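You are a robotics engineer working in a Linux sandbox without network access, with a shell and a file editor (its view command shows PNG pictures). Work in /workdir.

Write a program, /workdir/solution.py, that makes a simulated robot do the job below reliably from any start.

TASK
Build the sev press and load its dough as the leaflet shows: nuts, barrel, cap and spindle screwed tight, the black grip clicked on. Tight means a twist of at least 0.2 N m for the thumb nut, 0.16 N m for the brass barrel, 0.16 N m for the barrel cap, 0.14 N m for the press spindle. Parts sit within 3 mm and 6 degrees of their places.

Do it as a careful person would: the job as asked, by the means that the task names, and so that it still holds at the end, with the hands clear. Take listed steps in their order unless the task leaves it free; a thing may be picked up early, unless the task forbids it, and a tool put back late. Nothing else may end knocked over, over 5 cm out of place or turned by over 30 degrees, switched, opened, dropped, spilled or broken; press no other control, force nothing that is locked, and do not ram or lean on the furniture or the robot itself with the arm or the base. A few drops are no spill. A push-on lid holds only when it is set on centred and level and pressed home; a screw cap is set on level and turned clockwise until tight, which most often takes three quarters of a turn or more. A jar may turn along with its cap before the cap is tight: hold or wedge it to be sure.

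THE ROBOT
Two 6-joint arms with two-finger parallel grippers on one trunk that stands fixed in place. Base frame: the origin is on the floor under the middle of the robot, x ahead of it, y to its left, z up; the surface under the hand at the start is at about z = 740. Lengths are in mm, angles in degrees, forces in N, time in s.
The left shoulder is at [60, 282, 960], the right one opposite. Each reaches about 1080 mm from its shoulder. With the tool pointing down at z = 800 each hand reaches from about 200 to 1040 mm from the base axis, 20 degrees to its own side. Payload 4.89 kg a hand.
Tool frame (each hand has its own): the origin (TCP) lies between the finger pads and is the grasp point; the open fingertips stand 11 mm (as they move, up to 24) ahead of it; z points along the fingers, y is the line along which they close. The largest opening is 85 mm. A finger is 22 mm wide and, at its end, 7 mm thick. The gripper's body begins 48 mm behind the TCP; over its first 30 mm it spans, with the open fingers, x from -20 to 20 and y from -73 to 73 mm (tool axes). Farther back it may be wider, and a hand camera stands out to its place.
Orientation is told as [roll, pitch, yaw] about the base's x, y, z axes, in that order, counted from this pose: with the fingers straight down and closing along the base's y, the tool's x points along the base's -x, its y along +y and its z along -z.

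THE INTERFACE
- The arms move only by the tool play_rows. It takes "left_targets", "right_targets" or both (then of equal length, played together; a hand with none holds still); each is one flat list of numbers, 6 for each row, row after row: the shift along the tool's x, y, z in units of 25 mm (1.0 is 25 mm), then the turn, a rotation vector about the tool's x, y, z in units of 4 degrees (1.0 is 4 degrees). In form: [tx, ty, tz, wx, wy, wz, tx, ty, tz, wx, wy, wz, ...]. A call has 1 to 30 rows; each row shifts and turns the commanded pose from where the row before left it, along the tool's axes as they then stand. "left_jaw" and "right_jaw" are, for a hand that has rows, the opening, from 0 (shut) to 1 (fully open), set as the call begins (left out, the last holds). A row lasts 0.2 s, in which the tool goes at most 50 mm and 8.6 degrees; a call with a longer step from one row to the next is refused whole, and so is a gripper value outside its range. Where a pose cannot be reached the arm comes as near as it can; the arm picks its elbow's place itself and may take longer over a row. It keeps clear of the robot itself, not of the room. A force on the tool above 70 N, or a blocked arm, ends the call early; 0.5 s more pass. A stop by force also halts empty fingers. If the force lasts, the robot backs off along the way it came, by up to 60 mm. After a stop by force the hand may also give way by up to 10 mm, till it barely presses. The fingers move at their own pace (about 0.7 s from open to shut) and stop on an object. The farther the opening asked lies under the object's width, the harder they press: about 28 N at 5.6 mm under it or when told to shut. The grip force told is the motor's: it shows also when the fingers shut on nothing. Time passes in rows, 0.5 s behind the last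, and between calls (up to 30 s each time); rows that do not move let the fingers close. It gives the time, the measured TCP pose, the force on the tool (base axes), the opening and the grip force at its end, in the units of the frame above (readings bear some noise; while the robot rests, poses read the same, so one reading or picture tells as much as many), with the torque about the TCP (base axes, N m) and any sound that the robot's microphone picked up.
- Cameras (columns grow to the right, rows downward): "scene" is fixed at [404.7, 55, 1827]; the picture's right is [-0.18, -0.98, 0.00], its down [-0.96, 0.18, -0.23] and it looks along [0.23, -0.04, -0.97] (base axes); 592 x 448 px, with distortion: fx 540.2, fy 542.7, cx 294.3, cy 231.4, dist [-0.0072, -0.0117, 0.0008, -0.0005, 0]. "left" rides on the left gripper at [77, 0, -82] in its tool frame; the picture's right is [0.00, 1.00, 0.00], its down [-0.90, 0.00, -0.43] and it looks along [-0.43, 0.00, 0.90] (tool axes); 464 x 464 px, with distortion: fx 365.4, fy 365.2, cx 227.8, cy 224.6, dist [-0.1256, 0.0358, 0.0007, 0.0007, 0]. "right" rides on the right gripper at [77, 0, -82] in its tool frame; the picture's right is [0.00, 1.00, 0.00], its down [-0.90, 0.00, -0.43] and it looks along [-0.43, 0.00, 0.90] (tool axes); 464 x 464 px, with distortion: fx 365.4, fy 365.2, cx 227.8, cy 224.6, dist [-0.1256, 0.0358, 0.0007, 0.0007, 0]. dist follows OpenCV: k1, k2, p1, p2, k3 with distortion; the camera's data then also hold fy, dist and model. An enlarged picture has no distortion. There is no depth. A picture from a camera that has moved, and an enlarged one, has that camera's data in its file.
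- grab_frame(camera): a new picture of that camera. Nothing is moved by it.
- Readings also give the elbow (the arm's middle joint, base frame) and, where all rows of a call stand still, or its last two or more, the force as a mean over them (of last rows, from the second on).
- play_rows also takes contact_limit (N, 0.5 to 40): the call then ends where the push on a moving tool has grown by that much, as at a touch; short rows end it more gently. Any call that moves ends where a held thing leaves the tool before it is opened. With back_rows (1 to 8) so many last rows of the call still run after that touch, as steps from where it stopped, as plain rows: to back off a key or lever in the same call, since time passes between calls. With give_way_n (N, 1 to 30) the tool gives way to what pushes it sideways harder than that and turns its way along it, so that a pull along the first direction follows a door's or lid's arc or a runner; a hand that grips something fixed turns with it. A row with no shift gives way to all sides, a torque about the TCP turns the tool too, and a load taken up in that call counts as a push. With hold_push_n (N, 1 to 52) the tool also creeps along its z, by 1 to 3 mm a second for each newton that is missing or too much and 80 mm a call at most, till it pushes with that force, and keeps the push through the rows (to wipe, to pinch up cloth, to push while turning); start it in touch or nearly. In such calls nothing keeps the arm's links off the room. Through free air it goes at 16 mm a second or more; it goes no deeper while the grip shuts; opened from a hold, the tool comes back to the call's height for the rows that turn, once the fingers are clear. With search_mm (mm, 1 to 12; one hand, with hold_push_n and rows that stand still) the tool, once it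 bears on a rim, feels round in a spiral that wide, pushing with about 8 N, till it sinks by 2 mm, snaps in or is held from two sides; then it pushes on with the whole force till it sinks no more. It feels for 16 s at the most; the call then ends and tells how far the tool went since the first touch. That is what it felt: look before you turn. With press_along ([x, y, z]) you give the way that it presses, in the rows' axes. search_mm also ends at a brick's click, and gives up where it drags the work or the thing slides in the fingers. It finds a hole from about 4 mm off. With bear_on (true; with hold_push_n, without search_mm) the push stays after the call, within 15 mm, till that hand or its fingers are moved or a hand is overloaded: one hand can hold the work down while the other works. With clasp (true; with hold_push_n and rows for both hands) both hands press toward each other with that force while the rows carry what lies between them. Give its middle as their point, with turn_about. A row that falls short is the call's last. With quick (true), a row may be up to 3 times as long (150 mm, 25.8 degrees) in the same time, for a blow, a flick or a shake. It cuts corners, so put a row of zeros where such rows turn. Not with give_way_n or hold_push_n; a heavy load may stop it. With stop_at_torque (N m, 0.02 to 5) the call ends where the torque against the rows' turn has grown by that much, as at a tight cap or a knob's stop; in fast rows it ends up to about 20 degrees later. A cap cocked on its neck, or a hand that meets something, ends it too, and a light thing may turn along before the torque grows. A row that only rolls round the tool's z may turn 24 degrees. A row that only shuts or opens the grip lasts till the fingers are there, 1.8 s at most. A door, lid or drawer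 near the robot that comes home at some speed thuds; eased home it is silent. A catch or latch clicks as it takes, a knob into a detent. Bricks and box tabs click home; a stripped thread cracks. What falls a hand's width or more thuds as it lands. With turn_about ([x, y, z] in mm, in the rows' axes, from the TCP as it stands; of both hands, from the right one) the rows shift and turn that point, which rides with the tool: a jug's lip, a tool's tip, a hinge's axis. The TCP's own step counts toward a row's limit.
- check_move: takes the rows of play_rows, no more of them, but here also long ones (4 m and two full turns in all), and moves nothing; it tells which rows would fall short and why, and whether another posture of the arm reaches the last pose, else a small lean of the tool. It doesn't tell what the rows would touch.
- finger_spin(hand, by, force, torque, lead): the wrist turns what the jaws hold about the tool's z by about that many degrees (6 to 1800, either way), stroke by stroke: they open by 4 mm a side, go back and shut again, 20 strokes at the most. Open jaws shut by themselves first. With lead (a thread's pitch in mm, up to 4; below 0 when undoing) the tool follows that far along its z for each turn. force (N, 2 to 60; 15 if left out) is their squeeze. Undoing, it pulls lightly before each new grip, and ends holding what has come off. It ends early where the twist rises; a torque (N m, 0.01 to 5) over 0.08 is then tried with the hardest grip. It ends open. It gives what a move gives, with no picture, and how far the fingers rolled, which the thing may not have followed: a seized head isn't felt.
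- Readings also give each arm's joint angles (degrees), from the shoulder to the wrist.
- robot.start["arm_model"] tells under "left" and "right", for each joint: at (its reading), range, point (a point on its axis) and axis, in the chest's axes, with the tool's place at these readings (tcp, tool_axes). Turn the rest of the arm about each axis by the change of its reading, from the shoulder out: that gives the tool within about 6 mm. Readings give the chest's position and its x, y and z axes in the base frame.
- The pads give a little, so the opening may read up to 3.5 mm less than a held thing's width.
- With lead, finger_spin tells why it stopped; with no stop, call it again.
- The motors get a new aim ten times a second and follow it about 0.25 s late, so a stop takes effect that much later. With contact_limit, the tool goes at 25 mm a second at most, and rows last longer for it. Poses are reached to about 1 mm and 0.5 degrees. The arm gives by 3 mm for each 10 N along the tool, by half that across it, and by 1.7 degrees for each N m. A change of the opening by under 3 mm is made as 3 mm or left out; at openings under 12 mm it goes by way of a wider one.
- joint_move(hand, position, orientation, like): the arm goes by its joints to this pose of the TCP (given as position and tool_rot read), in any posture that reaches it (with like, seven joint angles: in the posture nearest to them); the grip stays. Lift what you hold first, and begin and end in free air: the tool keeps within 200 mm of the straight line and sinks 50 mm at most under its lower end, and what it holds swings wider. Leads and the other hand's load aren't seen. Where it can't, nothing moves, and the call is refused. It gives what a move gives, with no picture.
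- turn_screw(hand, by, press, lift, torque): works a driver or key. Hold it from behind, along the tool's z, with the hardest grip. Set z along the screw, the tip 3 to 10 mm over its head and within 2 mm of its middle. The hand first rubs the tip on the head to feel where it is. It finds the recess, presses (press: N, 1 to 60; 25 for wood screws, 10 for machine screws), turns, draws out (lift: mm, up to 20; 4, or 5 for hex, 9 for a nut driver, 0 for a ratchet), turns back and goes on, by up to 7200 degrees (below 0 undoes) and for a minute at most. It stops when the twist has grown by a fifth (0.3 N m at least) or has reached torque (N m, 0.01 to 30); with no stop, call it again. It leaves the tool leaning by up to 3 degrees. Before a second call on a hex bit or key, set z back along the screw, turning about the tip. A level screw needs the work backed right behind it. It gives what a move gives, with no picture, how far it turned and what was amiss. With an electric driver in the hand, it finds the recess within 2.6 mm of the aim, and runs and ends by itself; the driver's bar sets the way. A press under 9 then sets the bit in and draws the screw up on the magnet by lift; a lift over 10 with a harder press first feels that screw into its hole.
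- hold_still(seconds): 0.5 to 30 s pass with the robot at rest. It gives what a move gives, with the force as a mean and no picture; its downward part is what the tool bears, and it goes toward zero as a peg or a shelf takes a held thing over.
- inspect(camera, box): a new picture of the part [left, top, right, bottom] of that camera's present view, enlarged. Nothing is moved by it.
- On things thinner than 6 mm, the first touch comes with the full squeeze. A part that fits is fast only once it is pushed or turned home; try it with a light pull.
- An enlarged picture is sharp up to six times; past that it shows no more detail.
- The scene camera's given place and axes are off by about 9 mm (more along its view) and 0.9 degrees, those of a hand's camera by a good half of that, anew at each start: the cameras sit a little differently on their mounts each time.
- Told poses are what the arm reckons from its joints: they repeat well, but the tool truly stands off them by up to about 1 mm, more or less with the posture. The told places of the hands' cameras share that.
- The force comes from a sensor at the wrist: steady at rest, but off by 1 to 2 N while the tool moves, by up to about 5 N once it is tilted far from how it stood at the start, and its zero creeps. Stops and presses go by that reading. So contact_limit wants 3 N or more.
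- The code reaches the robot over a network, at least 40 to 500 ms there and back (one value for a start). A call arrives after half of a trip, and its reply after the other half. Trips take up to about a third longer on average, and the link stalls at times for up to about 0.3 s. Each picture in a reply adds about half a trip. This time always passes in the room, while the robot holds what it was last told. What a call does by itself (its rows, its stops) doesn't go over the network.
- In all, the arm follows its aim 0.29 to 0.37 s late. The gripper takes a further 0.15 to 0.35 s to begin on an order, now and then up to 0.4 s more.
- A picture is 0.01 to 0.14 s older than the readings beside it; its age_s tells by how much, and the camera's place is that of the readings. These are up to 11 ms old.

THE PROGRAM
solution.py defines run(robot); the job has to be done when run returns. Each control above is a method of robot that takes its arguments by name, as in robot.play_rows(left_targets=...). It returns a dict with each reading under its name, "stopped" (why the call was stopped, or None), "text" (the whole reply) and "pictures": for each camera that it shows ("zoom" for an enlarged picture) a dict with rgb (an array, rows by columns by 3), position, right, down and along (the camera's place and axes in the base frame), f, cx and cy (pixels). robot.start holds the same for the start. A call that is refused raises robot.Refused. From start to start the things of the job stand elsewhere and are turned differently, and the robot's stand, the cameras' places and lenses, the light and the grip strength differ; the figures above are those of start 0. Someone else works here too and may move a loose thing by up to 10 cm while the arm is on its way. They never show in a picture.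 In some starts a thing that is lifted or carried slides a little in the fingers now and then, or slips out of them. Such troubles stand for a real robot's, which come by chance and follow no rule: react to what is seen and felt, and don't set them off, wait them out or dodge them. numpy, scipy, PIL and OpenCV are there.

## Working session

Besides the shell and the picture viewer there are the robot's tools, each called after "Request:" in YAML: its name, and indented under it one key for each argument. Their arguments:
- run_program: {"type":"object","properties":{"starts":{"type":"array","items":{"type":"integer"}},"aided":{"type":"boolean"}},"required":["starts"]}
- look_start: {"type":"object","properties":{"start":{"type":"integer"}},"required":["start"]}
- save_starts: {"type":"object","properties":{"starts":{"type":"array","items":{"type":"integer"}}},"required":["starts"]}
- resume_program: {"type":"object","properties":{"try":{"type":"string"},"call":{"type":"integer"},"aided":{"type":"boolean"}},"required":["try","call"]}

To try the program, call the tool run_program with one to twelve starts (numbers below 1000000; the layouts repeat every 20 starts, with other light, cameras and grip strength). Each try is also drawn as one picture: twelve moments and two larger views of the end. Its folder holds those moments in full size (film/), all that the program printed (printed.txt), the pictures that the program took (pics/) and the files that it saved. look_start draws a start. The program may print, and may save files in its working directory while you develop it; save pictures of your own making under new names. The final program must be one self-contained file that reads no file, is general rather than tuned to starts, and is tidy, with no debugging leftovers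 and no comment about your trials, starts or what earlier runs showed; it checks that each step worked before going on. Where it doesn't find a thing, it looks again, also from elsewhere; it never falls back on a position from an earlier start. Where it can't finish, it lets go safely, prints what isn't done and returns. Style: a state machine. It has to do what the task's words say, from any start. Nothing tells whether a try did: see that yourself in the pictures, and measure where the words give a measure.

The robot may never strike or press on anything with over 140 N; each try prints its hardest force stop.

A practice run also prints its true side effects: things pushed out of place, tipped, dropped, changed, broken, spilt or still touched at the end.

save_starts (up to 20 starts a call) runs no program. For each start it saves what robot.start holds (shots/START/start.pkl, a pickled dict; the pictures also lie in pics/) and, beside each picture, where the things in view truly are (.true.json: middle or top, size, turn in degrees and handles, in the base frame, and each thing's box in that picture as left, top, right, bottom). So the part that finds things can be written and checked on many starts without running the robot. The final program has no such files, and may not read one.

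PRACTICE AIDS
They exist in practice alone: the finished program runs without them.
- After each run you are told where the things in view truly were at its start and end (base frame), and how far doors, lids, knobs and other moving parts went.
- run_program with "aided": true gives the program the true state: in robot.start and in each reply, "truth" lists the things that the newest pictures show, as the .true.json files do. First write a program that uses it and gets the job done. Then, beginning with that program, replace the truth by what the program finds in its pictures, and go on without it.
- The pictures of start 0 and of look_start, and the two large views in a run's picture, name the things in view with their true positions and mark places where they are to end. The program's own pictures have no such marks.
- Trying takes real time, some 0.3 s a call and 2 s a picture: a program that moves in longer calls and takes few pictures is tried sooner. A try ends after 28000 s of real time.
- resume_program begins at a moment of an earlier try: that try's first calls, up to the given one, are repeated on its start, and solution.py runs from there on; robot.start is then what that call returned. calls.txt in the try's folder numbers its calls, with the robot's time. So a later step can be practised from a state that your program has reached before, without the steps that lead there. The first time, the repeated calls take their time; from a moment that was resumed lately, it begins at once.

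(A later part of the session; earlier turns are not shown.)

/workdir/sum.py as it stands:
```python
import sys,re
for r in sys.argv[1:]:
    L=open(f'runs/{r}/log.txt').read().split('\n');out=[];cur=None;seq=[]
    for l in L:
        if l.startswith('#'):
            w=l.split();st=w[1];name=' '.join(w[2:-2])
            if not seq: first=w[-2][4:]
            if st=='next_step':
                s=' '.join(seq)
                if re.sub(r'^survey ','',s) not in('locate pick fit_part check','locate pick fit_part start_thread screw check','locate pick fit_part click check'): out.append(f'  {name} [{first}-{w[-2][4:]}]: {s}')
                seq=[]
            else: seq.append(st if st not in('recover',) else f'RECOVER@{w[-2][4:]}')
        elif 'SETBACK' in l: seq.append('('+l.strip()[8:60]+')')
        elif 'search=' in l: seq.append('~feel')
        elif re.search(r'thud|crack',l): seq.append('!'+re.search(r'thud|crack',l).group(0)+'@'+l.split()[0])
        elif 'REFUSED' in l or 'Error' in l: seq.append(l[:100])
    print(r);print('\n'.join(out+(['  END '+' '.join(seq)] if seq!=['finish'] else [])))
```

```bash
cd /workdir && cat src/h_plan.py; cat lg.sh; cat exp/debug.py
```

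```text
# ---------------------------------------------------------------- the leaflet's steps, and plans for them

Thread = collections.namedtuple("Thread", "pitch turns tight")
Band = collections.namedtuple("Band", "width height depth")  # where the pads take a part, and how deep at best
Grasp = collections.namedtuple("Grasp", "pose hold band opening")


class Step:
    """A part to fit. Heights are those of its foot over the table: entry is where it first meets its seat,
    rest where it sits when only set on, home where it ends. lean is how far the hand may lean from the
    part's axis, and drop how far the part may slide home by itself."""

    def __init__(self, shape, seat, entry, rest, home=None, at=(0, 0, 0), lean=0, drop=0.0, thread=None):
        self.shape, self.seat, self.at = shape, seat, np.array(at, float)
        self.entry, self.rest, self.home = entry, rest, home or rest
        self.lean, self.drop, self.thread = lean, drop, thread


STEPS = [
    Step(DISH, BASE, 16, 12, drop=3),
    *[Step(SLEEVE, BASE, 68, 12, at=at, lean=60, drop=30) for at in STUDS],
    Step(CRADLE, BASE, 68, 54, drop=3),
    *[Step(NUT, BASE, 68, 68, 62, at=at, thread=Thread(1.25, 4, 0.2)) for at in STUDS],
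    Step(DIE, CRADLE, 68, 62, drop=3),
    Step(BARREL, CRADLE, 74, 69, 63, thread=Thread(3, 2, 0.16)),
    Step(DOUGH, BARREL, 128.5, 65, drop=47),
    Step(PISTON, BARREL, 128.5, 103, drop=19),
    Step(CAP, BARREL, 128.5, 128, 121.5, thread=Thread(3, 2, 0.16)),
    Step(SPINDLE, CAP, 143.5, 140, 126, lean=65, thread=Thread(4, 3.5, 0.14)),
    Step(GRIP, SPINDLE, 194, 185, 184, lean=10)]

BANDS = {
    DISH: [Band(74, 18, 6)], SLEEVE: [Band(18, 33, 9), Band(18, 21, 9)],
    CRADLE: [Band(68, 5, 3.3), Band(56, 11.6, 2.4)], NUT: [Band(25.8, 9.5, 5)], DIE: [Band(48.8, 9.5, 2.6)],
    BARREL: [Band(49.4, 48, 10), Band(49.4, 34, 10)], DOUGH: [Band(38, 30, 6), Band(38, 19, 9)],
    PISTON: [Band(41, 16.5, 4), Band(41, 11, 6)], CAP: [Band(58, 7, 5), Band(25, 17, 4)],
    SPINDLE: [Band(25.4, 51.5, 5), Band(10, 32, 5), Band(10, 63.5, 4), Band(10, 16, 5)], GRIP: [Band(55, 19, 8)]}
APPROACH, RELEASE_ROOM = 35.0, 9.0


def cheapest(options, further_cost):
    """Of (cost, option) pairs, the option that costs least in all; None if all cost infinitely much."""
    best, least = None, np.inf
    for cost, option in sorted(options, key=lambda pair: pair[0]):
        if cost > least - 0.7:
            break
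        total = cost + further_cost(option)
        if total < least:
            best, least = option, total
    return best


def posture_cost(arm, pose, spin):
    posture = arm.posture(pose)
    if posture.margin < 4:
        return np.inf
    return max(30 - posture.margin, 0) / 8 + abs(posture.spin - spin) / 120 + max(abs(posture.spin) - 150, 0) / 5


def backed_off(pose, distance):
    return pose.moved(-distance * pose.axis)


def coaxial_pose(shape, foot):
    """The tool straight over an upright part, ready to take it."""
    band = BANDS[shape][0]
    return Pose(foot + (band.height - band.depth + fingertip_lead(band.width)) * EZ, TOOL_DOWN)


def stances(item):
    """The poses that fit what was seen: a round part has no yaw, and some have no right end."""
    shape, axis = item.shape, item.pose.axis
    if shape.period:
        return [item.pose]
    axes = [end for end in (axis, -axis) if end[2] > -0.4] if shape in REVERSIBLE else [axis]
    return [Pose(item.middle - end * shape.height / 2, turn(EZ, bearing(end)) @ turn(EY, angle_between(end, EZ)))
            for end in axes]


def pad_spots(band, lean):
    """Where on the pads a part may be taken, as (cost, depth, aside). Across its axis it needs more depth."""
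    across = min(abs(lean), 180 - abs(lean))
    depths = [band.depth] + [depth for depth in (6, 3, 2, 1) if depth < band.depth - 0.9 and across < 25 * depth + 30]
    return [(band.depth - depth + 0.3 * abs(aside), depth, aside)
            for depth in depths for aside in ((0, -4, 4, -6.5, 6.5) if across else (0,))]


def plan_grasp(world, arm, item, end_tilt, most_lean, usable):
    """The best grasp that lets the part be put down at that tilt, and that usable(load, band) accepts."""
    shape, options, verdicts, spin = item.shape, [], {}, arm.spin
    leans = [lean for lean in range(-150, 151, 10) if abs(abs(lean) - end_tilt) <= most_lean]
    for pose, lean, side in itertools.product(stances(item), leans, range(0, 360, 15)):
        R = turn(EZ, side) @ turn(EY, lean) @ TOOL_DOWN
        tool = Pose(item.middle + 10 * EZ, pose.R @ R)
        if tool.tilt < 122 or abs(tool.R[2, 1]) > 0.55:
            continue
        cost = 0.003 * ((180 - tool.tilt) ** 2 + (abs(lean) - end_tilt) ** 2) + posture_cost(arm, tool, spin)
        for rank, band in enumerate(BANDS[shape] if np.isfinite(cost) else []):
            tipping = 0.8 * abs(band.height - shape.height / 2) if shape is DOUGH and abs(lean) > 20 else 0
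            for (extra, depth, aside), room in itertools.product(pad_spots(band, lean), (14, 8)):
                hold = Pose([aside, 0, fingertip_lead(band.width) - depth]) @ Pose(band.height * EZ, R).inverse()
                grasp = Grasp(pose, hold, band, min(band.width + room, FULL_OPENING))
                kind = band, lean, depth, aside, side if shape is CRADLE else 0
                options.append((cost + 4 * rank + tipping + extra + (14 - room) / 3, (grasp, kind)))

    def further_cost(option):
        grasp, kind = option
        load, tool = Item(shape, grasp.hold), grasp.pose @ grasp.hold.inverse()
        if kind not in verdicts and load.distance(hand_balls(round(grasp.band.width + 3))[:, :3]).min() < 0:
            verdicts[kind] = False
        if verdicts.get(kind) is False:
            return np.inf
        shut = world.clearance(arm, [tool], grasp.band.width, but=item)
        if shut < 0.4:
            return np.inf
        wide = world.clearance(arm, [backed_off(tool, back) for back in (0, 10, 22, APPROACH)], grasp.opening)
        if wide < 0.8:
            return np.inf
        if kind not in verdicts:
            verdicts[kind] = bool(usable(load, grasp.band))
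        return 2 * max(5 - wide, 0) + 3 * max(1.5 - shut, 0) if verdicts[kind] else np.inf

    best = cheapest(options, further_cost)
    return best and best[0]


def least_lift(world, arm, tool, width, most):
    """How far above that pose the hand has to stop, to hold and to open. None if that is more than most."""
    def gap(lift):
        return min(world.clearance(arm, [tool.moved(lift * EZ)], opening)
                   for opening in (width, min(width + RELEASE_ROOM, FULL_OPENING)))

    lift, room = most, gap(most)
    if room < 0.4:
        return None
    while lift > 0:
        lower = max(lift - max(room - 0.5, 0.5), 0)
        room = gap(lower)
        if room < 0.4:
            break
        lift = lower
    return lift


def hover_height(world, step):
    """From here the camera sees past the part in the hand to its seat."""
    return max(step.entry + min(12 + 1.2 * step.shape.radius, 42), world.press.shape.height + 20)


def first_turn(load):
    """How far a part is turned to start its thread; a leaning hand has less room for that."""
    return 90 if load.pose.tilt > 170 else 45


def reaches(arm, point):
    return arm.posture(arm.spun(Pose(point + 70 * EZ, TOOL_DOWN), 0)).margin > 8


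def can_finish(world, arm, step):
    """Whether the hand reaches straight down on the part from above its seat."""
    above = coaxial_pose(step.shape, world.press.pose.apply(step.at + hover_height(world, step) * EZ))
    return arm.posture(arm.spun(above, 0)).margin > 6


def plan_fitting(world, arm, step, load, width):
    """The tool's pose with the held part over its seat, or None if this hand cannot fit it so."""
    if not can_finish(world, arm, step):
        return None
    foot, hover, spin = world.press.pose.apply(step.at + step.rest * EZ), hover_height(world, step), arm.spin
    options = []
    for yaw in range(0, 360, 120 if step.shape is CRADLE else 15):
        turns = np.linspace(0, first_turn(load), 4) if step.thread else [0]
        tools = [Pose(foot, turn(EZ, yaw - turned) @ world.press.pose.R) @ load.pose.inverse() for turned in turns]
        above = tools[0].moved((hover - step.rest) * EZ)
        spins = [arm.posture(tool).spin for tool in tools]
        if np.ptp(spins) < 180:
            options.append((posture_cost(arm, above, spin), (above, tools)))

    def further_cost(option):
        above, tools = option
        lift = least_lift(world, arm, tools[0], width, step.drop)
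        if lift is None or world.clearance(arm, [above], width) < FREE_AIR:
            return np.inf
        poses = [tool.moved(lift * EZ) for tool in tools]
        poses += [backed_off(poses[-1], back) for back in (15, APPROACH)]
        room = world.clearance(arm, poses, min(width + RELEASE_ROOM, FULL_OPENING))
        return 0.2 * lift + 0.6 * max(5 - room, 0) * (lift < 1) if room > 0.4 else np.inf

    best = cheapest([option for option in options if np.isfinite(option[0])], further_cost)
    return best and best[0]


def resting_tilts(shape):
    """The tilts at which a part may be set down, the more useful first."""
    return [79] if shape is SPINDLE else [0, 90] if shape.can_lie else [0]


def plan_setting_down(world, arm, spots, load, width, tilt):
    """The tool's pose that sets the held part on a free spot at that tilt, or None."""
    pitch = min(np.arange(-62, 63.0), key=lambda pitch: 0.05 * abs(pitch) + abs(
        angle_between(tool_rotation(0, pitch) @ load.pose.axis, EZ) - tilt))
    options, spin = [], arm.spin
    for (rank, spot), yaw in itertools.product(enumerate(spots[:8:2]), range(0, 360, 30)):
        tool = Pose(R=tool_rotation(yaw, pitch))
        part = Item(load.shape, tool @ load.pose)
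        tool = tool.moved(spot - [*part.middle[:2], part.lowest])
        if abs(part.pose.tilt - tilt) < 6:
            options.append((rank + posture_cost(arm, tool.moved(20 * EZ), spin), tool))

    def further_cost(tool):
        lift = least_lift(world, arm, tool, width, 2.5)
        free = lift is not None and world.clearance(arm, [tool.moved(40 * EZ)], FULL_OPENING) > FREE_AIR
        return lift if free else np.inf

    return cheapest([option for option in options if np.isfinite(option[0])], further_cost)
#!/bin/bash
# lg.sh DIR FROM TO : log lines between two call numbers
awk -v a=$2 -v b=$3 '/^   [0-9]+ t/{n=$1} /^#/{match($0,/call[0-9]+/);n=substr($0,RSTART+4,RLENGTH-4)} n+0>=a && n+0<=b && !/^    [a-z]/' /workdir/runs/$1/log.txt | sed 's/stopped in row//; s/; the commanded.*//; s/the force on the tool changed by as much.*/touch/; s/(right hand)//; s/(left hand)//; s/, /,/g' | cut -c1-${4:-210}


# ---- development only
import pickle,time,traceback
RESUME=None
class Spy:
    def __init__(s,robot):
        s.robot,s.start,s.Refused,s.n,s.t,s.T=robot,robot.start,robot.Refused,0,0,{}
        s.f=open('log.txt','w',buffering=1)
    def log(s,*a): print(*a,file=s.f)
    def __getattr__(s,name):
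        def call(**k):
            try: r=getattr(s.robot,name)(**k)
            except s.Refused as e: s.log('   REFUSED',name,e);raise
            s.n+=1;s.t=r.get('t',s.t)
            if name=='play_rows':
                for h in('left','right'):
                    if h+'_targets' in k:
                        o={a:b for a,b in k.items() if 'targets' not in a and a not in('turn_about','press_along')}
                        o=' '.join(f"{a.split('_')[0] if 'jaw' not in a else 'jaw'}={b*85 if 'jaw' in a else b:.3g}" for a,b in o.items())
                        s.log(f"   {s.n} t{s.t} {h[0]} n{len(k[h+'_targets'])//6} {o} p{r[h+'_position']} r{r[h+'_tool_rot']} F{r[h+'_ft_force']} T{r[h+'_ft_torque']} w{r[h+'_gripper_width']} g{r[h+'_gripper_force']}",('STOP '+r['stopped'][:110]) if r['stopped'] else '',r.get('heard',''),r['text'][:260].replace('\n',' ') if 'search_mm' in k else '')
            for t in r.get('truth') or []: s.T[t['name'],tuple(t['centre'])]=t
            if name=='inspect': s.last=r.get('truth')
            return r
        return call
def brief(it): return f"{it.shape.name} sc{it.score:.2f} su{it.support:.0f} p{it.pose.p.round(1).tolist()} tilt{it.pose.tilt:.1f} yaw{bearing(it.pose.R[:,0]):.1f}"
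VIEWS={};FITS=[]
def patch(spy,job):
    G=globals();depth=[0]
    vi=View.__init__
    def init(self,picture,arm):
        vi(self,picture,arm);self.n=spy.n
        VIEWS[spy.n]=dict(p=self.told.p,R=self.told.R,f=self.f,c=self.centre+.5,h=arm.name,tp=self.tool.p,tR=self.tool.R,w=arm.opening,mount=arm.mount.copy(),truth=spy.last)
    View.__init__=init
    def spyfit(name):
        f=G[name]
        def g(*a,**k):
            import sys
            who=sys._getframe(1).f_code.co_name;depth[0]+=1
            try: r=f(*a,**k)
            finally: depth[0]-=1
            if depth[0]==0 and hasattr(Job,who) or name=='calibrate':
                it=r[1] if name=='calibrate' else r;vs=a[0] if name=='calibrate' else a[1]
                tr=[t for t in (VIEWS[vs[-1].n]['truth'] or []) if it.shape.name.split()[-1] in t['name'] and np.linalg.norm(it.middle-t['centre'])<40]
                spy.log(f'  > {who}.{name} v{[v.n for v in vs]}',brief(it),*[f"TRUE {t['centre']} tilt{t['tilt']} z{t['foot_top_z']}" for t in tr])
                FITS.append((who,name,[v.n for v in vs],it.shape.name,it.pose.p,it.pose.R,it.score,[(sh.name,at) for sh,at in job.world.built],(job.world.press.pose.p,job.world.press.pose.R)))
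            return r
        G[name]=g
    for n in('fit','best_fit','recognise','calibrate'): spyfit(n)
    pg=G['plan_grasp']
    def plan(world,arm,item,*a):
        g=pg(world,arm,item,*a)
        spy.log('  > grasp',g and f"tool{180-(g.pose@g.hold.inverse()).tilt:.0f} lean{180-g.hold.tilt:.0f} {g.band} pad{g.hold.apply(g.band.height*EZ).round(1)} open{g.opening:.0f}");return g
    G['plan_grasp']=plan
    def wrapstate(name):
        f=getattr(Job,name)
        def g(self,*a):
            spy.log(f"# {name} {self.step.shape.name if self.steps else ''} call{spy.n} t{spy.t}")
            if name in('locate','fit_part') and self.visits[getattr(self,name)]==1:
                pickle.dump(dump(self,name),open(f'state{spy.n}.pkl','wb'))
            try: return f(self,*a)
            except Setback as e: spy.log('  SETBACK',e);raise
            finally:
                if name=='survey': spy.log('  found',*['\n    '+brief(i) for i in self.world.loose+self.world.furniture])
        g.__name__=name;setattr(Job,name,g)
    for n in 'survey locate pick set_down fit_part start_thread screw click try_grip check next_step recover finish give_up'.split():
        if hasattr(Job,n): wrapstate(n)
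ALL={s.name:s for s in globals().values() if isinstance(s,Shape)}
def dump(job,state):
    w=job.world;I=lambda i:i and (i.shape.name,i.pose.p,i.pose.R,i.score)
    return dict(state=state,built=[(s.name,a) for s,a in w.built],press=(w.press.pose.p,w.press.pose.R),loose=[I(i) for i in w.loose],furniture=[I(i) for i in w.furniture],
      cloths=vars(w.cloths),left=len(job.steps),arm=job.arm.name,parked=[a.name for a in job.parked],mounts=[a.mount for a in job.arms],load=I(job.arm.load),
      start={k:job.robot.start[k] for k in('arm_model','chest position')},lens={a.name:{**a.lens,'rgb':np.zeros((464,464,0))} for a in job.arms},readings={k:v for k,v in job.arm.readings.items() if k!='pictures'})
def run(robot):
    spy=Spy(robot);state=None
    if RESUME:
        D=pickle.load(open(RESUME,'rb'));spy.n=int(RESUME.split('state')[-1][:-4])
        spy.start={**D['readings'],**robot.start,**D['start'],'pictures':D['lens']}
    job=Job(spy);patch(spy,job)
    if RESUME:
        I=lambda t:t and Item(ALL[t[0]],Pose(t[1],t[2]),t[3]);w=job.world
        w.press.pose=Pose(*D['press'])
        for n,a in D['built'][1:]: w.add_to_press(ALL[n],a)
        w.loose,w.furniture=list(map(I,D['loose'])),list(map(I,D['furniture']));w.cloths=Heaps.__new__(Heaps);vars(w.cloths).update(D['cloths'])
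        job.steps=job.steps[-D['left']:];A={a.name:a for a in job.arms};job.arm=A[D['arm']];job.parked={A[n] for n in D['parked']};job.calibrated=True
        for a,m in zip(job.arms,D['mounts']): a.mount=m
        job.arm.load=I(D['load']);state=getattr(job,D['state'])
    try: job.run(state) if state else job.run()
    except Exception: print(traceback.format_exc(limit=-3));spy.log(traceback.format_exc())
    finally: pickle.dump((VIEWS,FITS),open('views.pkl','wb'));print('time',spy.t,'calls',spy.n)
```

```bash
cd /workdir && cat runs/018_start25/printed.txt | head -30; grep -n '^#' runs/018_start25/log.txt; python sum.py 018_start25 | head -40
```

```text
Not done: leg sleeve, leg sleeve, leg sleeve, cradle, thumb nut, thumb nut, thumb nut, steel die, brass barrel, dough roll, white piston, barrel cap, press spindle, black hand grip
time 377.1 calls 200
1:# survey catch dish call0 t0
53:# locate catch dish call45 t62.1
57:# pick catch dish call49 t91.5
65:# fit_part catch dish call54 t101.5
77:# check catch dish call64 t116.8
81:# next_step catch dish call67 t118.0
82:# locate leg sleeve call67 t118.0
86:# pick leg sleeve call71 t123.5
94:# fit_part leg sleeve call76 t133.5
109:# fit_part leg sleeve call89 t167.2
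123:# fit_part leg sleeve call101 t188.2
137:# set_down leg sleeve call113 t210.3
144:# locate leg sleeve call118 t220.6
148:# pick leg sleeve call122 t225.4
156:# fit_part leg sleeve call127 t235.1
169:# fit_part leg sleeve call138 t256.8
181:# fit_part leg sleeve call148 t275.4
193:# set_down leg sleeve call158 t296.9
200:# locate leg sleeve call163 t307.3
204:# pick leg sleeve call167 t312.6
212:# fit_part leg sleeve call172 t322.6
224:# fit_part leg sleeve call182 t343.0
238:# give_up leg sleeve call194 t362.7
239:# set_down leg sleeve call194 t362.7
018_start25
  END locate pick fit_part ~feel fit_part ~feel fit_part ~feel set_down locate pick fit_part ~feel fit_part ~feel fit_part ~feel set_down locate pick fit_part ~feel fit_part ~feel give_up set_down
```

```bash
cd /workdir && ./lg.sh 018_start25 54 127 330; sed -n 1,52p runs/018_start25/log.txt | grep -v '^   [0-9]' | cut -c1-200
```

```text
   54 t101.5 l n4  p[764.8,260.4,803.7] r[0.0,0.0,-57.2] F[-0.4,-0.5,0.2] T[0.07,-0.05,-0.01] w73.6 g41.9   
# fit_part catch dish call54 t101.5
   55 t104.7 l n11  p[704.9,93.8,856.6] r[0.5,-0.2,-75.6] F[-0.7,-0.5,-0.2] T[0.05,-0.08,0.0] w73.6 g41.8   
  > see_load.fit v[56] catch dish sc0.72 su95 p[704.9,94.0,829.1] tilt0.7 yaw119.4 TRUE [705.0,94.0,841.0] tilt1 z[829.0,854.0]
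  > see_load.best_fit v[56] catch dish sc0.72 su96 p[704.9,94.1,829.1] tilt0.6 yaw119.3 TRUE [705.0,94.0,841.0] tilt1 z[829.0,854.0]
  > see_press.best_fit v[57,56] press base sc0.68 su116 p[705.8,94.4,740.1] tilt0.4 yaw13.7 TRUE [706.0,94.0,774.0] tilt0 z[740.0,808.0]
   58 t107.2 l n1  p[706.4,94.3,844.7] r[0.2,0.2,-75.6] F[-0.5,0.0,0.6] T[-0.01,-0.07,0.0] w73.6 g41.6   
   59 t109.0 l n4  p[705.1,94.1,790.4] r[-0.2,-0.1,-75.6] F[0.7,0.2,0.6] T[-0.04,0.1,0.0] w73.6 g41.9   
   60 t110.2 l n1  p[706.8,94.1,789.3] r[-0.5,0.3,-75.6] F[0.4,-0.2,0.7] T[0.02,0.06,-0.01] w73.6 g41.7   
   61 t111.3 l n1  p[705.8,93.0,789.4] r[0.2,0.2,-75.6] F[0.1,-0.2,-0.1] T[0.02,0.02,0.0] w73.6 g41.7   
   62 t113.7 l n6 contact=4 p[705.8,94.7,779.4] r[0.2,0.2,-75.6] F[0.5,-0.3,1.2] T[0.02,0.06,0.0] w73.6 g41.6 STOP  6 : touch
   63 t115.2 l n1 jaw=82.6 p[705.8,94.7,779.4] r[0.2,0.2,-75.6] F[0.3,-0.4,0.6] T[0.04,0.05,0.01] w82.8 g0.0   
   64 t116.8 l n3  p[706.0,94.6,815.0] r[0.2,0.2,-75.6] F[0.4,-0.3,0.2] T[0.03,0.06,-0.01] w82.8 g0.0   
# check catch dish call64 t116.8
   65 t118.0 l n1 jaw=85 p[705.7,94.3,845.4] r[-0.2,-0.1,-75.6] F[0.4,-0.9,0.1] T[0.12,0.06,-0.01] w82.8 g0.1   
  > see_press.best_fit v[67] press base sc0.50 su53 p[705.7,94.3,739.7] tilt0.0 yaw13.7 TRUE [706.0,94.0,774.0] tilt0 z[740.0,808.0]
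  > check.best_fit v[66] catch dish sc0.83 su119 p[705.5,94.5,751.8] tilt0.2 yaw13.7 TRUE [706.0,95.0,764.0] tilt0 z[752.0,776.0]
# next_step catch dish call67 t118.0
# locate leg sleeve call67 t118.0
   68 t120.9 l n4 jaw=85 p[635.4,240.0,875.6] r[0.0,0.1,-64.8] F[-0.1,-0.3,0.5] T[0.05,-0.02,-0.01] w82.8 g0.0   
   70 t123.5 l n6 jaw=85 p[635.5,239.5,874.3] r[0.2,0.0,55.5] F[-0.1,-0.1,0.1] T[0.02,-0.01,0.0] w82.8 g0.1   
  > locate.recognise v[69,71] leg sleeve sc0.81 su155 p[634.9,239.8,790.4] tilt179.9 yaw180.0 TRUE [635.0,240.0,770.0] tilt0 z[749.0,791.0]
# pick leg sleeve call71 t123.5
  > grasp tool0 lean0 Band(width=18,height=33,depth=9) pad[ 0.   0.  15.3] open32
   72 t126.6 l n1 jaw=32 p[635.1,239.8,832.5] r[-0.2,0.0,50.5] F[0.0,-0.2,0.4] T[0.02,0.0,0.0] w32.0 g0.2   
  > pick.fit v[69,71,73] leg sleeve sc0.83 su225 p[635.0,239.8,748.7] tilt0.1 yaw110.6 TRUE [635.0,240.0,770.0] tilt0 z[749.0,791.0]
  > pick.fit v[73] leg sleeve sc0.73 su73 p[635.2,239.9,748.8] tilt0.2 yaw110.6 TRUE [635.0,240.0,770.0] tilt0 z[749.0,791.0]
   74 t130.2 l n11 contact=4 p[634.8,239.8,796.6] r[-0.2,0.1,50.5] F[0.0,-0.8,0.9] T[0.1,0.01,0.01] w32.0 g0.1   
   75 t131.8 l n1 jaw=0 p[634.8,239.8,796.6] r[-0.2,0.1,50.5] F[0.0,-0.7,0.7] T[0.08,0.0,0.01] w17.9 g41.5   
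   76 t133.5 l n4  p[635.2,239.8,825.3] r[-0.2,0.0,50.5] F[-0.7,-1.1,-0.3] T[0.15,-0.09,0.0] w17.9 g41.4   
# fit_part leg sleeve call76 t133.5
   77 t135.5 l n4  p[691.5,152.4,877.7] r[0.1,-0.2,73.8] F[0.1,-0.5,0.2] T[0.06,0.02,0.01] w17.9 g42.2   
  > see_load.fit v[78] leg sleeve sc0.67 su62 p[691.3,152.8,829.8] tilt0.3 yaw133.8 TRUE [691.0,152.0,851.0] tilt0 z[830.0,873.0]
  > see_load.best_fit v[78] leg sleeve sc0.67 su61 p[691.3,152.7,829.9] tilt0.4 yaw133.9 TRUE [691.0,152.0,851.0] tilt0 z[830.0,873.0]
  > see_press.best_fit v[79,78] press sc0.67 su215 p[705.9,94.4,739.6] tilt0.1 yaw13.4 TRUE [706.0,94.0,774.0] tilt0 z[740.0,808.0]
   80 t138.2 l n2  p[691.3,152.8,861.3] r[-0.3,0.0,73.8] F[0.4,-0.6,0.0] T[0.08,0.06,-0.01] w17.9 g42.1   
   81 t139.3 l n1  p[692.2,152.1,861.5] r[-0.3,0.0,73.8] F[0.5,-0.8,-0.2] T[0.11,0.09,0.0] w17.9 g41.8   
   82 t140.5 l n1  p[691.6,152.6,861.5] r[0.1,-0.2,73.8] F[0.2,-0.7,-0.2] T[0.09,0.04,-0.02] w17.9 g41.9   
   83 t142.6 l n5 contact=4 p[691.7,152.9,855.5] r[0.1,-0.2,73.8] F[-0.1,-0.2,1.3] T[0.02,-0.03,0.0] w17.9 g42.3 STOP  5 : touch
   84 t144.2 l n3 contact=4 p[692.1,152.6,855.5] r[0.1,-0.2,73.8] F[0.1,-0.3,1.4] T[0.01,-0.02,0.0] w17.9 g41.7 STOP  3 : touch
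   85 t145.5 l n16 contact=4 p[692.1,152.6,855.5] r[0.1,-0.2,73.8] F[0.2,-0.1,1.4] T[-0.03,-0.02,0.0] w17.9 g42.2 STOP  3 : touch
   86 t163.1 l n2 hold=5 search=3 p[695.1,152.6,855.4] r[-0.3,-0.3,72.8] F[0.9,-0.1,3.6] T[0.15,0.01,-0.01] w17.9 g42.0   t: 163.1 left_position: [695.1,152.6,855.4] left_tool_rot: [-0.3,-0.3,72.8] left_ft_force: [0.9,-0.1,3.6] left_mean force: [-0.07,-0.3,5.2] left_ft_torque: [0.15,0.01,-0.01] left_gripper_width: 17.9 left_grip
   87 t164.5 l n2 contact=4 p[694.9,152.3,855.4] r[-0.3,-0.3,73.8] F[-0.8,-0.8,1.4] T[0.1,-0.06,-0.01] w17.9 g41.7 STOP  2 : touch
   88 t165.8 l n16 contact=4 p[694.8,152.4,855.4] r[-0.3,-0.2,73.8] F[-0.1,-0.9,0.7] T[0.11,-0.02,-0.01] w17.9 g42.1 STOP  3 : touch
   89 t167.2 l n2  p[691.2,152.1,870.3] r[0.2,-0.1,73.8] F[-0.3,-0.2,0.3] T[0.03,-0.03,-0.01] w17.9 g41.3   
# fit_part leg sleeve call89 t167.2
   90 t168.3 l n1  p[692.2,152.9,877.8] r[-0.4,-0.3,73.8] F[0.2,-0.4,-0.2] T[0.05,0.04,-0.01] w17.9 g41.7   
  > see_load.fit v[91] leg sleeve sc0.68 su59 p[692.3,153.4,830.0] tilt0.2 yaw133.8 TRUE [692.0,153.0,851.0] tilt0 z[830.0,873.0]
  > see_load.best_fit v[91] leg sleeve sc0.68 su60 p[692.3,153.4,830.0] tilt0.1 yaw133.9 TRUE [692.0,153.0,851.0] tilt0 z[830.0,873.0]
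  > see_press.best_fit v[92,91] press sc0.69 su223 p[705.7,94.4,739.6] tilt0.1 yaw12.4 TRUE [706.0,94.0,774.0] tilt0 z[740.0,808.0]
   93 t171.1 l n2  p[693.0,152.3,862.2] r[-0.3,-0.3,73.8] F[-0.1,-0.6,0.8] T[0.08,-0.02,-0.01] w17.9 g42.5   
   94 t172.3 l n1  p[692.6,152.3,861.0] r[-0.4,-0.3,73.8] F[0.4,0.0,0.4] T[-0.01,0.05,0.0] w17.9 g42.0   
   95 t173.4 l n1  p[692.9,152.3,861.2] r[0.1,-0.5,73.3] F[0.4,-0.5,-0.3] T[0.08,0.04,0.0] w17.9 g42.2   
   96 t175.3 l n5 contact=4 p[692.7,152.5,855.4] r[0.1,-0.5,73.3] F[0.2,-0.7,1.2] T[0.06,0.0,0.0] w17.9 g42.2 STOP  5 : touch
   97 t177.0 l n3 contact=4 p[692.7,152.5,855.4] r[0.1,-0.5,73.3] F[-0.1,-0.6,1.3] T[0.04,-0.03,0.01] w17.9 g42.2 STOP  3 : touch
   98 t178.4 l n16 contact=4 p[692.5,152.6,855.4] r[-0.1,-0.3,73.7] F[-0.6,-0.5,1.7] T[0.09,-0.06,0.0] w17.9 g41.5 STOP  3 : touch
   99 t185.5 l n2 hold=5 search=3 p[696.9,151.1,847.4] r[-0.3,-0.2,74.2] F[0.5,-0.6,1.7] T[0.1,0.09,-0.01] w17.9 g41.7 STOP  2 : it sank and bears again,or is held from two sides
   100 t186.7 l n14 contact=4 p[696.9,151.0,847.4] r[-0.3,-0.2,74.1] F[0.2,-0.8,1.8] T[0.06,0.02,0.0] w17.9 g41.8 STOP  2 : touch
   101 t188.2 l n3  p[693.0,152.6,870.3] r[0.2,-0.4,73.6] F[0.3,-0.4,0.1] T[0.05,0.05,-0.02] w17.9 g41.7   
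# fit_part leg sleeve call101 t188.2
   102 t189.4 l n1  p[693.1,152.5,878.4] r[-0.3,-0.2,72.6] F[-0.4,-0.5,0.0] T[0.08,-0.05,-0.01] w17.9 g41.8   
  > see_load.fit v[103] leg sleeve sc0.70 su61 p[693.1,153.0,830.7] tilt0.2 yaw132.6 TRUE [693.0,153.0,852.0] tilt0 z[831.0,873.0]
  > see_load.best_fit v[103] leg sleeve sc0.71 su61 p[693.1,153.0,830.6] tilt0.2 yaw132.7 TRUE [693.0,153.0,852.0] tilt0 z[831.0,873.0]
  > see_press.best_fit v[104,103] press sc0.67 su218 p[705.5,94.5,739.6] tilt0.1 yaw12.4 TRUE [706.0,95.0,774.0] tilt0 z[740.0,808.0]
   105 t192.2 l n2  p[692.4,152.3,860.7] r[-0.2,-0.6,72.2] F[0.1,-0.9,0.4] T[0.13,0.03,-0.01] w17.9 g41.5   
   106 t193.3 l n1  p[692.8,152.8,862.3] r[-0.2,-0.5,72.7] F[0.0,-0.9,0.5] T[0.12,0.01,-0.01] w17.9 g41.6   
   107 t194.5 l n1  p[692.9,152.8,861.1] r[0.0,0.0,72.7] F[-0.3,-1.5,0.1] T[0.21,-0.03,-0.01] w17.9 g41.8   
   108 t196.5 l n5 contact=4 p[692.6,152.8,855.4] r[0.0,-0.1,72.7] F[0.2,-0.7,1.1] T[0.08,0.0,-0.01] w17.9 g42.0 STOP  5 : touch
   109 t198.1 l n3 contact=4 p[693.1,152.3,855.4] r[0.0,-0.1,72.7] F[-0.1,0.0,0.8] T[0.0,-0.01,0.0] w17.9 g41.4 STOP  3 : touch
   110 t199.4 l n16 contact=4 p[693.0,152.3,855.4] r[0.0,0.0,72.7] F[-0.2,-0.3,1.4] T[0.02,-0.03,0.0] w17.9 g41.5 STOP  2 : touch
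   111 t206.5 l n2 hold=5 search=3 p[696.1,152.5,832.5] r[-1.5,-0.6,72.8] F[0.6,0.0,-0.5] T[0.0,0.09,0.0] w17.9 g41.8 STOP  2 : the force on the tool passed its limit at 70 N (the readings are from after the   t: 206.5 left_position: [696.1,152.5,832.5] left_tool_rot: [-1.5,-0.6,72.8] left_ft_force: [0.6,0.0,-0.5] left_mean forc
   112 t207.8 l n11 contact=4 p[696.7,152.1,834.2] r[-0.8,-0.5,72.8] F[0.6,-0.2,1.0] T[0.01,0.1,0.01] w17.9 g41.8 STOP  3 : touch
   113 t210.3 l n5  p[692.2,152.2,868.1] r[0.2,-0.3,72.8] F[0.5,0.0,-0.3] T[0.01,0.07,-0.01] w17.7 g42.0   
# set_down leg sleeve call113 t210.3
   114 t214.0 l n13  p[520.1,100.3,812.3] r[-0.2,0.0,59.7] F[0.3,-0.7,0.8] T[0.1,0.05,-0.01] w17.7 g42.0   
  > see_load.fit v[115] leg sleeve sc0.72 su62 p[520.2,100.7,764.5] tilt0.4 yaw119.7 TRUE [520.0,101.0,786.0] tilt0 z[765.0,807.0]
  > see_load.best_fit v[115] leg sleeve sc0.72 su62 p[520.3,100.8,764.2] tilt0.5 yaw120.4 TRUE [520.0,101.0,786.0] tilt0 z[765.0,807.0]
   116 t217.5 l n9 contact=4 p[520.2,100.3,787.9] r[-0.1,0.0,60.2] F[-0.1,-0.2,3.5] T[0.06,0.06,0.0] w17.7 g41.7   
   117 t219.1 l n1 jaw=30.7 p[520.3,100.1,786.9] r[-0.1,0.0,60.2] F[0.2,-0.5,0.8] T[0.07,0.04,0.0] w30.4 g0.0   
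   118 t220.6 l n3  p[520.0,100.6,821.8] r[-0.2,0.0,60.2] F[0.3,-0.1,-0.1] T[0.02,0.05,-0.01] w30.4 g0.0   
# locate leg sleeve call118 t220.6
   119 t222.8 l n3 jaw=85 p[520.7,100.1,866.5] r[0.0,0.3,9.1] F[0.5,-0.1,0.0] T[0.0,0.07,-0.01] w85.1 g0.2   
   121 t225.4 l n6 jaw=85 p[520.2,100.7,865.7] r[0.1,-0.2,129.0] F[0.5,-0.5,0.1] T[0.07,0.07,-0.01] w85.1 g0.0   
  > locate.recognise v[120,122] leg sleeve sc0.80 su147 p[520.6,100.2,781.4] tilt179.9 yaw-180.0 TRUE [521.0,100.0,761.0] tilt0 z[740.0,782.0]
# pick leg sleeve call122 t225.4
  > grasp tool0 lean0 Band(width=18,height=33,depth=9) pad[ 0.   0.  15.3] open32
   123 t228.2 l n2 jaw=32 p[520.2,100.2,822.5] r[-0.3,0.0,116.8] F[-0.4,-0.5,1.1] T[0.06,-0.04,0.0] w31.5 g0.1   
  > pick.fit v[120,122,124] leg sleeve sc0.81 su217 p[520.6,100.2,739.5] tilt0.0 yaw-78.0 TRUE [521.0,100.0,761.0] tilt0 z[740.0,782.0]
  > pick.fit v[124] leg sleeve sc0.75 su75 p[520.5,100.1,739.5] tilt0.2 yaw-78.0 TRUE [521.0,100.0,761.0] tilt0 z[740.0,782.0]
   125 t231.8 l n11 contact=4 p[520.6,100.5,788.0] r[-0.3,0.0,116.8] F[0.4,0.1,0.0] T[0.0,0.08,0.0] w31.5 g0.1   
   126 t233.3 l n1 jaw=0 p[520.7,100.6,788.0] r[0.2,0.2,116.8] F[0.6,0.1,0.4] T[0.0,0.09,-0.01] w16.8 g41.5   
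   127 t235.1 l n4  p[520.7,100.6,816.3] r[0.2,0.2,116.8] F[0.0,0.0,0.0] T[0.0,0.01,-0.02] w16.8 g42.0   
# fit_part leg sleeve call127 t235.1
# survey catch dish call0 t0
  > calibrate_cameras.calibrate v[26, 28, 30, 32, 34] press base sc0.66 su516 p[705.6, 94.6, 740.5] tilt0.1 yaw12.0 TRUE [706.0, 94.0, 774.0] tilt0 z[740.0, 808.0]
  > calibrate_cameras.calibrate v[37, 39, 41, 43, 45] press base sc0.63 su455 p[705.8, 94.2, 739.6] tilt0.1 yaw14.7 TRUE [706.0, 94.0, 774.0] tilt0 z[740.0, 808.0]
  found 
    cradle sc0.65 su563 p[748.0, 442.4, 753.7] tilt8.3 yaw101.6 
    brass barrel sc0.75 su432 p[670.0, -279.1, 750.3] tilt0.4 yaw-0.0 
    barrel cap sc0.69 su272 p[554.4, -185.0, 750.1] tilt2.5 yaw-0.2 
    black hand grip sc0.72 su326 p[406.9, -264.8, 739.2] tilt0.1 yaw-4.0 
    dough roll sc0.65 su188 p[781.1, -286.4, 788.2] tilt178.9 yaw-180.0 
    thumb nut sc0.74 su218 p[577.2, 312.1, 748.7] tilt1.8 yaw0.0 
    thumb nut sc0.75 su228 p[551.8, 443.9, 748.6] tilt1.7 yaw-0.1 
    thumb nut sc0.77 su227 p[575.0, 240.4, 749.6] tilt3.8 yaw-0.1 
    leg sleeve sc0.63 su186 p[589.3, 390.7, 749.0] tilt0.7 yaw-0.0 
    leg sleeve sc0.69 su213 p[634.8, 239.7, 790.8] tilt179.7 yaw180.0 
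    leg sleeve sc0.68 su209 p[699.9, 306.6, 791.0] tilt179.6 yaw180.0 
    catch dish sc0.72 su330 p[765.1, 259.4, 748.8] tilt1.0 yaw0.0 
    steel die sc0.63 su281 p[585.0, -94.8, 750.2] tilt1.5 yaw-0.0 
    white piston sc0.78 su224 p[675.2, -95.0, 771.2] tilt179.5 yaw-180.0 
    press spindle sc0.52 su142 p[751.7, -128.2, 753.5] tilt78.8 yaw137.6 
    board sc0.81 su295 p[679.8, 344.4, 739.9] tilt0.0 yaw-0.0 
    board sc0.78 su341 p[679.8, -185.3, 740.0] tilt0.0 yaw-0.2 
    cradle rails sc1.00 su0 p[679.8, 344.4, 739.9] tilt0.0 yaw-0.0 
    spindle holder sc1.00 su0 p[679.8, -185.3, 740.0] tilt0.0 yaw-0.2 
    leaflet sc1.00 su0 p[853.8, 81.6, 739.9] tilt30.0 yaw0.0 
    wall sc1.00 su0 p[1022.8, 79.6, 739.9] tilt0.0 yaw0.0
```

```bash
cd /workdir && cat src/c_vision.py src/g_calib.py; cat ov.py; ls runs/018_start25 | head -30
```

```text
# ---------------------------------------------------------------- pictures

def edge_tensor(image, shown=...):
    """For each pixel, the edge's strength (0 to 1), and that times the cosine and sine of twice its angle."""
    gx, gy = cv2.Sobel(image, -1, 1, 0) / 8, cv2.Sobel(image, -1, 0, 1) / 8
    energy = (gx * gx + gy * gy).sum(2)
    floor = (0.006 + 2.5 * math.sqrt(np.median(energy[shown]))) ** 2
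    return np.array([energy, (gx * gx - gy * gy).sum(2), 2 * (gx * gy).sum(2)]) / (energy + floor)


class View:
    """An undistorted picture of a hand camera, with the hand's pose and opening."""

    def __init__(self, picture, arm):
        axes = Rotation.from_matrix(np.c_[picture["right"], picture["down"], picture["along"]])
        self.told = Pose(picture["position"], axes.as_matrix())
        self.camera = self.told.nudged(arm.mount)
        self.hand, self.tool, self.fingers = arm.name, arm.pose, finger_blocks(arm.opening)
        self.f, self.centre = picture["f"], np.array([picture["cx"], picture["cy"]]) - 0.5
        self.rgb = np.asarray(picture["rgb"])
        self.size = np.array(self.rgb.shape[1::-1])
        self.image = cv2.GaussianBlur(np.sqrt(self.rgb.astype(np.float32) / 255), (0, 0), 0.8)
        grain = np.median(np.linalg.norm(self.image[:, 2:] - self.image[:, :-2], axis=2)) / 2
        self.faint = 0.004 + 2 * grain
        self.edge_maps = {}

    def project(self, points):
        seen = self.camera.local(points)
        return self.f * seen[..., :2] / np.maximum(seen[..., 2:], 1) + self.centre

    def scale(self, point):
        """Pixels to the millimetre at that point."""
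        return self.f / max(self.camera.local(point)[2], 1)

    def shows(self, points, margin=4):
        pixels = self.project(points)
        shown = (pixels > margin).all(1) & (pixels < self.size - 1 - margin).all(1)
        local, eye = self.tool.local(points), self.tool.local(self.camera.p)
        for finger in self.fingers:
            shown &= ~finger.hides(local, eye)
        return shown

    def outline(self, shape, pose, occluders=(), coarseness=1.0):
        """The visible outline: its points on the thing, their pixels and their normals."""
        points, tangents = shape.outline(pose.local(self.camera.p), coarseness)
        world = pose.apply(points)
        shown = self.shows(world)
        for item in occluders:
            shown &= ~item.hides(world, self.camera.p)
        pixels = self.project(world[shown])
        along = self.project(pose.apply(points + 0.1 * tangents)[shown]) - pixels
        normals = along[:, ::-1] * [1, -1] / np.maximum(np.linalg.norm(along, axis=1), 1e-9)[:, None]
        return points[shown], pixels, normals

    def nearest_edges(self, pixels, normals, spread):
        """Along each normal, the offset and the strength (0 to 1) of the likeliest edge."""
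        reach = int(min(40, 2.5 * spread + 3))
        steps = np.arange(-reach, reach + 1.0)
        profile = 0
        for aside in (-2, 0, 2):
            line = (pixels + aside * normals[:, ::-1] * [1, -1])[:, None] + normals[:, None] * steps[:, None]
            profile = profile + cv2.remap(self.image, line.astype(np.float32), None, cv2.INTER_LINEAR,
                                          borderMode=cv2.BORDER_REPLICATE)
        slope = np.linalg.norm(profile[:, 2:] - profile[:, :-2], axis=2) / 6
        before, here, after, steps = slope[:, :-2], slope[:, 1:-1], slope[:, 2:], steps[2:-2]
        strength = ((here >= before) & (here > after)) * here ** 2 / (here ** 2 + self.faint ** 2)
        merit = strength * (here + 1e-9) ** 0.25 * np.exp(-0.5 * (steps / spread) ** 2)
        best = np.arange(len(pixels)), merit.argmax(1)
        bend = np.minimum(before[best] - 2 * here[best] + after[best], -1e-9)
        fraction = np.clip(0.5 * (before[best] - after[best]) / bend, -0.5, 0.5)
        return steps[best[1]] + fraction, strength[best]

    def edge_map(self, shrink, border):
        """For eight directions of the normal, how much each pixel looks like such an edge, in hundredths."""
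        if shrink not in self.edge_maps:
            small = cv2.resize(self.image, None, fx=1 / shrink, fy=1 / shrink, interpolation=cv2.INTER_AREA)
            _, cosine, sine = edge_tensor(small)
            maps = [np.maximum(cosine * math.cos(a) + sine * math.sin(a), -0.3) for a in np.arange(8) * math.pi / 4]
            self.edge_maps[shrink] = np.round([100 * cv2.GaussianBlur(m, (0, 0), 0.7) for m in maps]).astype(np.int8)
        return np.pad(self.edge_maps[shrink], ((0, 0), (border, border + 1), (border, border + 1)))

    def shift_scores(self, shape, pose, reach, cell, occluders=()):
        """How well the outline meets edges when shifted in the picture by up to reach (mm)."""
        scale = self.scale(pose.p)
        shrink = max(1, round(scale * cell))
        border = math.ceil(reach * scale / shrink) + 1
        _, pixels, normals = self.outline(shape, pose, occluders, 1.7)
        direction = np.round(np.arctan2(normals[:, 1], normals[:, 0]) * 8 / math.pi).astype(int) % 8
        column, row = np.round((pixels + 0.5) / shrink - 0.5).astype(int).T
        windows = sliding_window_view(self.edge_map(shrink, border), (2 * border + 1,) * 2, axis=(1, 2))
        return windows[direction, row, column].sum(0, np.int32) / 100, len(pixels), shrink


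def search(shape, views, guesses, shifts, cell=1.0, occluders=()):
    """For each guessed pose, the best of the given shifts. Returns (score, pose), best first."""
    results = []
    reach = np.linalg.norm(shifts, axis=1).max()
    for guess in guesses:
        middle = guess.apply(shape.middle)
        total, count = 0, 10
        for view in views:
            scores, points, shrink = view.shift_scores(shape, guess, reach, cell, occluders)
            moved = (view.project(middle + shifts) - view.project(middle)) / shrink + len(scores) // 2
            column, row = np.clip(np.round(moved).astype(int), 0, len(scores) - 1).T
            total, count = total + scores[row, column], count + points
        best = int(np.argmax(total))
        results.append((total[best] / count, guess.moved(shifts[best])))
    return sorted(results, key=lambda result: -result[0])


def shift_grid(across, up, step):
    ticks = np.arange(-int(across / step), int(across / step) + 1) * step
    heights = np.arange(-int(up / step / 1.5), int(up / step / 1.5) + 1) * step * 1.5
    grid = np.stack(np.meshgrid(ticks, ticks, heights), -1).reshape(-1, 3)
    return grid[np.hypot(grid[:, 0], grid[:, 1]) <= across]


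FREE = (20, 20, 20, 30, 30, 30)


def fit(shape, views, pose, spreads=(1.5, 1.0, 0.7, 0.5, 0.3, 0.3), prior=None, leeway=FREE, frame=None,
        occluders=(), mount=None):
    """Draws the outline onto the edges in the views and returns the fitted item.

    leeway says how far (mm, degrees) the thing may be from the prior pose, in the given frame or else in its
    own. With mount, the camera's offset on its hand is fitted too and updated in place. Each view may shift
    a little by itself, as the arm stands slightly off its told pose.
    """
    prior = prior or pose
    size = 12 + 2 * len(views)
    slack = np.zeros((len(views), 2))
    weights = np.diag(1 / np.r_[leeway[:3], np.radians(leeway[3:]), [5] * 3, [0.009] * 3,
                                [0.3 if len(views) > 1 else 1e-3] * (size - 12)])
    if frame:
        there = frame.inverse() @ prior
        lever = np.cross(there.p, there.R.T).T
        weights[:6, :6] = weights[:6, :6] @ np.block([[there.R, lever], [0 * lever, there.R]])
    stiffness = weights.T @ weights
    for spread in spreads:
        normal, pull = stiffness.copy(), np.zeros(size)
        matched, count = np.zeros(4), np.zeros(4)  # for edges that face each of four ways
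        for k, view in enumerate(views):
            if mount is not None:
                view.camera = view.told.nudged(mount)
            points, pixels, normals = view.outline(shape, pose, occluders)
            if len(points) == 0:
                continue
            scale = view.scale(pose.p)
            offset, strength = view.nearest_edges(pixels - slack[k] * scale, normals, max(1.0, spread * scale))
            weight = strength / (1 + (offset / max(1.0, 0.8 * spread * scale)) ** 2) ** 2
            seen = view.camera.local(pose.apply(points))
            rate = np.c_[normals, -(normals * seen[:, :2]).sum(1) / seen[:, 2]] * (view.f / seen[:, 2:])
            own = rate @ view.camera.R.T @ pose.R
            jacobian = np.zeros((len(points), size))
            jacobian[:, :6] = np.c_[own, np.cross(points, own)]
            if mount is not None:
                jacobian[:, 6:12] = -np.c_[rate, np.cross(seen, rate)]
            jacobian[:, 12 + 2 * k:14 + 2 * k] = -rate[:, :2]
            noise = max(1.0, 0.3 * scale) ** 2
            normal += jacobian.T @ (jacobian * weight[:, None]) / noise
            pull += jacobian.T @ (weight * offset) / noise
            facing = np.arctan2(normals[:, 1], normals[:, 0]) - math.radians(bearing(view.camera.R[:, 0]))
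            share = np.cos(facing[:, None] - np.arange(4) * math.pi / 4) ** 4 / 1.5
            matched += (strength * np.exp(-0.5 * (offset / max(0.8, 0.35 * scale)) ** 2)) @ share
            count += share.sum(0)
        away = prior.inverse() @ pose
        pull -= stiffness @ np.r_[away.p, np.radians(rotvec(away.R)), np.zeros(6) if mount is None else mount,
                                  slack.ravel()]
        step = np.linalg.solve(normal, pull)
        pose = pose.nudged(step[:6])
        slack += step[12:].reshape(-1, 2)
        if mount is not None:
            mount += step[6:12]
    shares = matched / (count + 6)
    return Item(shape, pose, (shares.mean() + shares.min()) / 2, (matched - 0.35 * count).sum())


def best_fit(shape, views, guesses, shifts, cell=1.0, keep=4, occluders=(), **options):
    """Searches round the guesses, fits the best few and returns the best of those."""
    starts = search(shape, views, guesses, shifts, cell, occluders)[:keep]
    return max((fit(shape, views, pose, occluders=occluders, **options) for _, pose in starts),
               key=lambda item: item.support)


# ---------------------------------------------------------------- taking the first pictures

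def survey_views(arms, attempt):
    """Pictures of the whole table, both hands going side by side. Each attempt looks from other places."""
    aside, height, yaw = ((0, 430, 0), (-45, 370, 20), (45, 370, -20))[attempt % 3]
    views, R, rows = [], tool_rotation(yaw, 12), (370, 480, 600, 730)
    for x, y in [(x, 170) for x in rows] + [(x, 430) for x in rows[::-1]]:
        goals = {}
        for arm in arms:
            eye = np.array([x, y + aside - 500 * (arm.side < 0), TABLE_HEIGHT + height])
            poses = [Pose(eye - R @ CAMERA_AT - back * EX, R) for back in range(0, 200, 10)]
            goals[arm] = next((pose for pose in poses if arm.posture(pose).margin > 5), arm.pose)
        move_together(goals)
        views += [arm.look() for arm in arms]
    return views


def calibration_views(world, arm):
    """Pictures of the base from several sides, slants and distances."""
    middle = world.press.middle
    poses = world.viewpoints(arm, middle, 135, (100, 0, -100))
    outward = bearing(middle - arm.column)
    for aside, pitch, distance in ((-40, -22, 230), (25, 16, 300)):
        for back in (0, 30, 60, 90):
            R = tool_rotation(outward + aside, pitch)
            pose = Pose(middle - back * heading(outward) - R @ (CAMERA_AT + distance * CAMERA_LOOKS), R)
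            clearance = world.clearance(arm, [pose], FULL_OPENING, floor=OVER_ALL_PARTS)
            if arm.posture(pose).margin > 8 and clearance >= FREE_AIR:
                poses.append(pose)
                break
    views = []
    for pose in poses:
        world.travel(arm, pose, FULL_OPENING)
        views.append(arm.look(middle, 105))
    return views


def calibrate(views, guess):
    """Finds how the camera sits on its hand. Returns that offset and the base as this hand sees it."""
    guesses = [guess @ Pose(height * EZ, turn(EZ, yaw)) for yaw in (-2, 2) for height in range(-15, 16, 3)]
    seen = [best_fit(BASE, [view], guesses, shift_grid(26, 0, 1.0), 1.2, 2, leeway=(20, 20, 20, 1, 1, 30))
            for view in views]
    weights = np.repeat([item.score ** 2 for item in seen], 3)[:, None]
    system = np.vstack([np.c_[np.eye(3), -view.told.R] for view in views]) * weights
    prior = np.diag([0, 0, 0.1, 0.02, 0.02, 0.02])
    places = np.concatenate([item.pose.p - guess.p for item in seen]) * weights[:, 0]
    solved = np.linalg.lstsq(np.vstack([system, prior]), np.r_[places, np.zeros(6)], rcond=None)[0]
    R = turn(EZ, bearing(max(seen, key=lambda item: item.score).pose.R[:, 0]))
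    pose, results = Pose(guess.p + solved[:3], R), []
    for spreads in ((3, 2, 1.5, 1), (1.5, 1.5, 1, 1), (1, 1, 0.7, 0.7)):
        mount = np.r_[solved[3:], np.zeros(3)]
        base = fit(BASE, views, pose, spreads + (0.7, 0.5, 0.4, 0.3, 0.3), Pose([*pose.p[:2], TABLE_HEIGHT], R),
                   (20, 20, 1.0, 0.2, 0.2, 30), mount=mount)
        results.append((mount, base))
    return max(results, key=lambda result: result[1].score)
exec(open('data.py').read())
def load(run):
    V,F=pickle.load(open(f'runs/{run}/views.pkl','rb'));return V,F
def view(run,n,V=None):
    V=V or load(run)[0];d=dict(V[n]);d['rgb']=np.array(Image.open(sorted(glob.glob(f'runs/{run}/pics/*_zoom.png'),key=lambda f:int(f.split('/')[-1].split('_')[0]))[sorted(V).index(n)-len(V)]).convert('RGB'))
    v=unpack(d,d['mount']);v.truth=d['truth'];v.n=n;v.w=d['w'];return v
def press_of(f):
    w=World();w.press.pose=Pose(*f[8]) 
    for n,a in f[7][1:]: w.add_to_press(SHAPES[n],a)
    return w
def item_of(f):
    return Item(press_of(f).press.shape if f[3]=='press' else SHAPES[f[3]],Pose(f[4],f[5]),f[6])
def tag(im,t): cv2.putText(im,t,(4,14),0,.45,(255,255,0),1,cv2.LINE_AA);return im
if __name__=='__main__' and __import__('sys').argv[0]=='ov.py':
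    import sys
    ims=[]
    for a in sys.argv[2:]:
        run,ns=a.split(':');V,F=load(run)
        for n in map(int,ns.split(',')):
            v=view(run,n,V);fs=[f for f in F if n in f[2] and f[3]!='press' or f[2][0]==n]
            for f in fs[-2:] or [None]:
                im=overlay(v,[item_of(f)] if f else [],1,press_of(f).fitted if f and f[0]=='check' else ())
                ims.append(tag(im,f'{run[4:]} {n} '+(f'{f[0]}.{f[1]} {f[6]:.2f}' if f else '')))
    grid(ims,int(sys.argv[1]),'v/a.png')
calls.txt
film
film.png
log.txt
pics
printed.txt
solution.py
state45.pkl
state54.pkl
state67.pkl
state76.pkl
views.pkl
```

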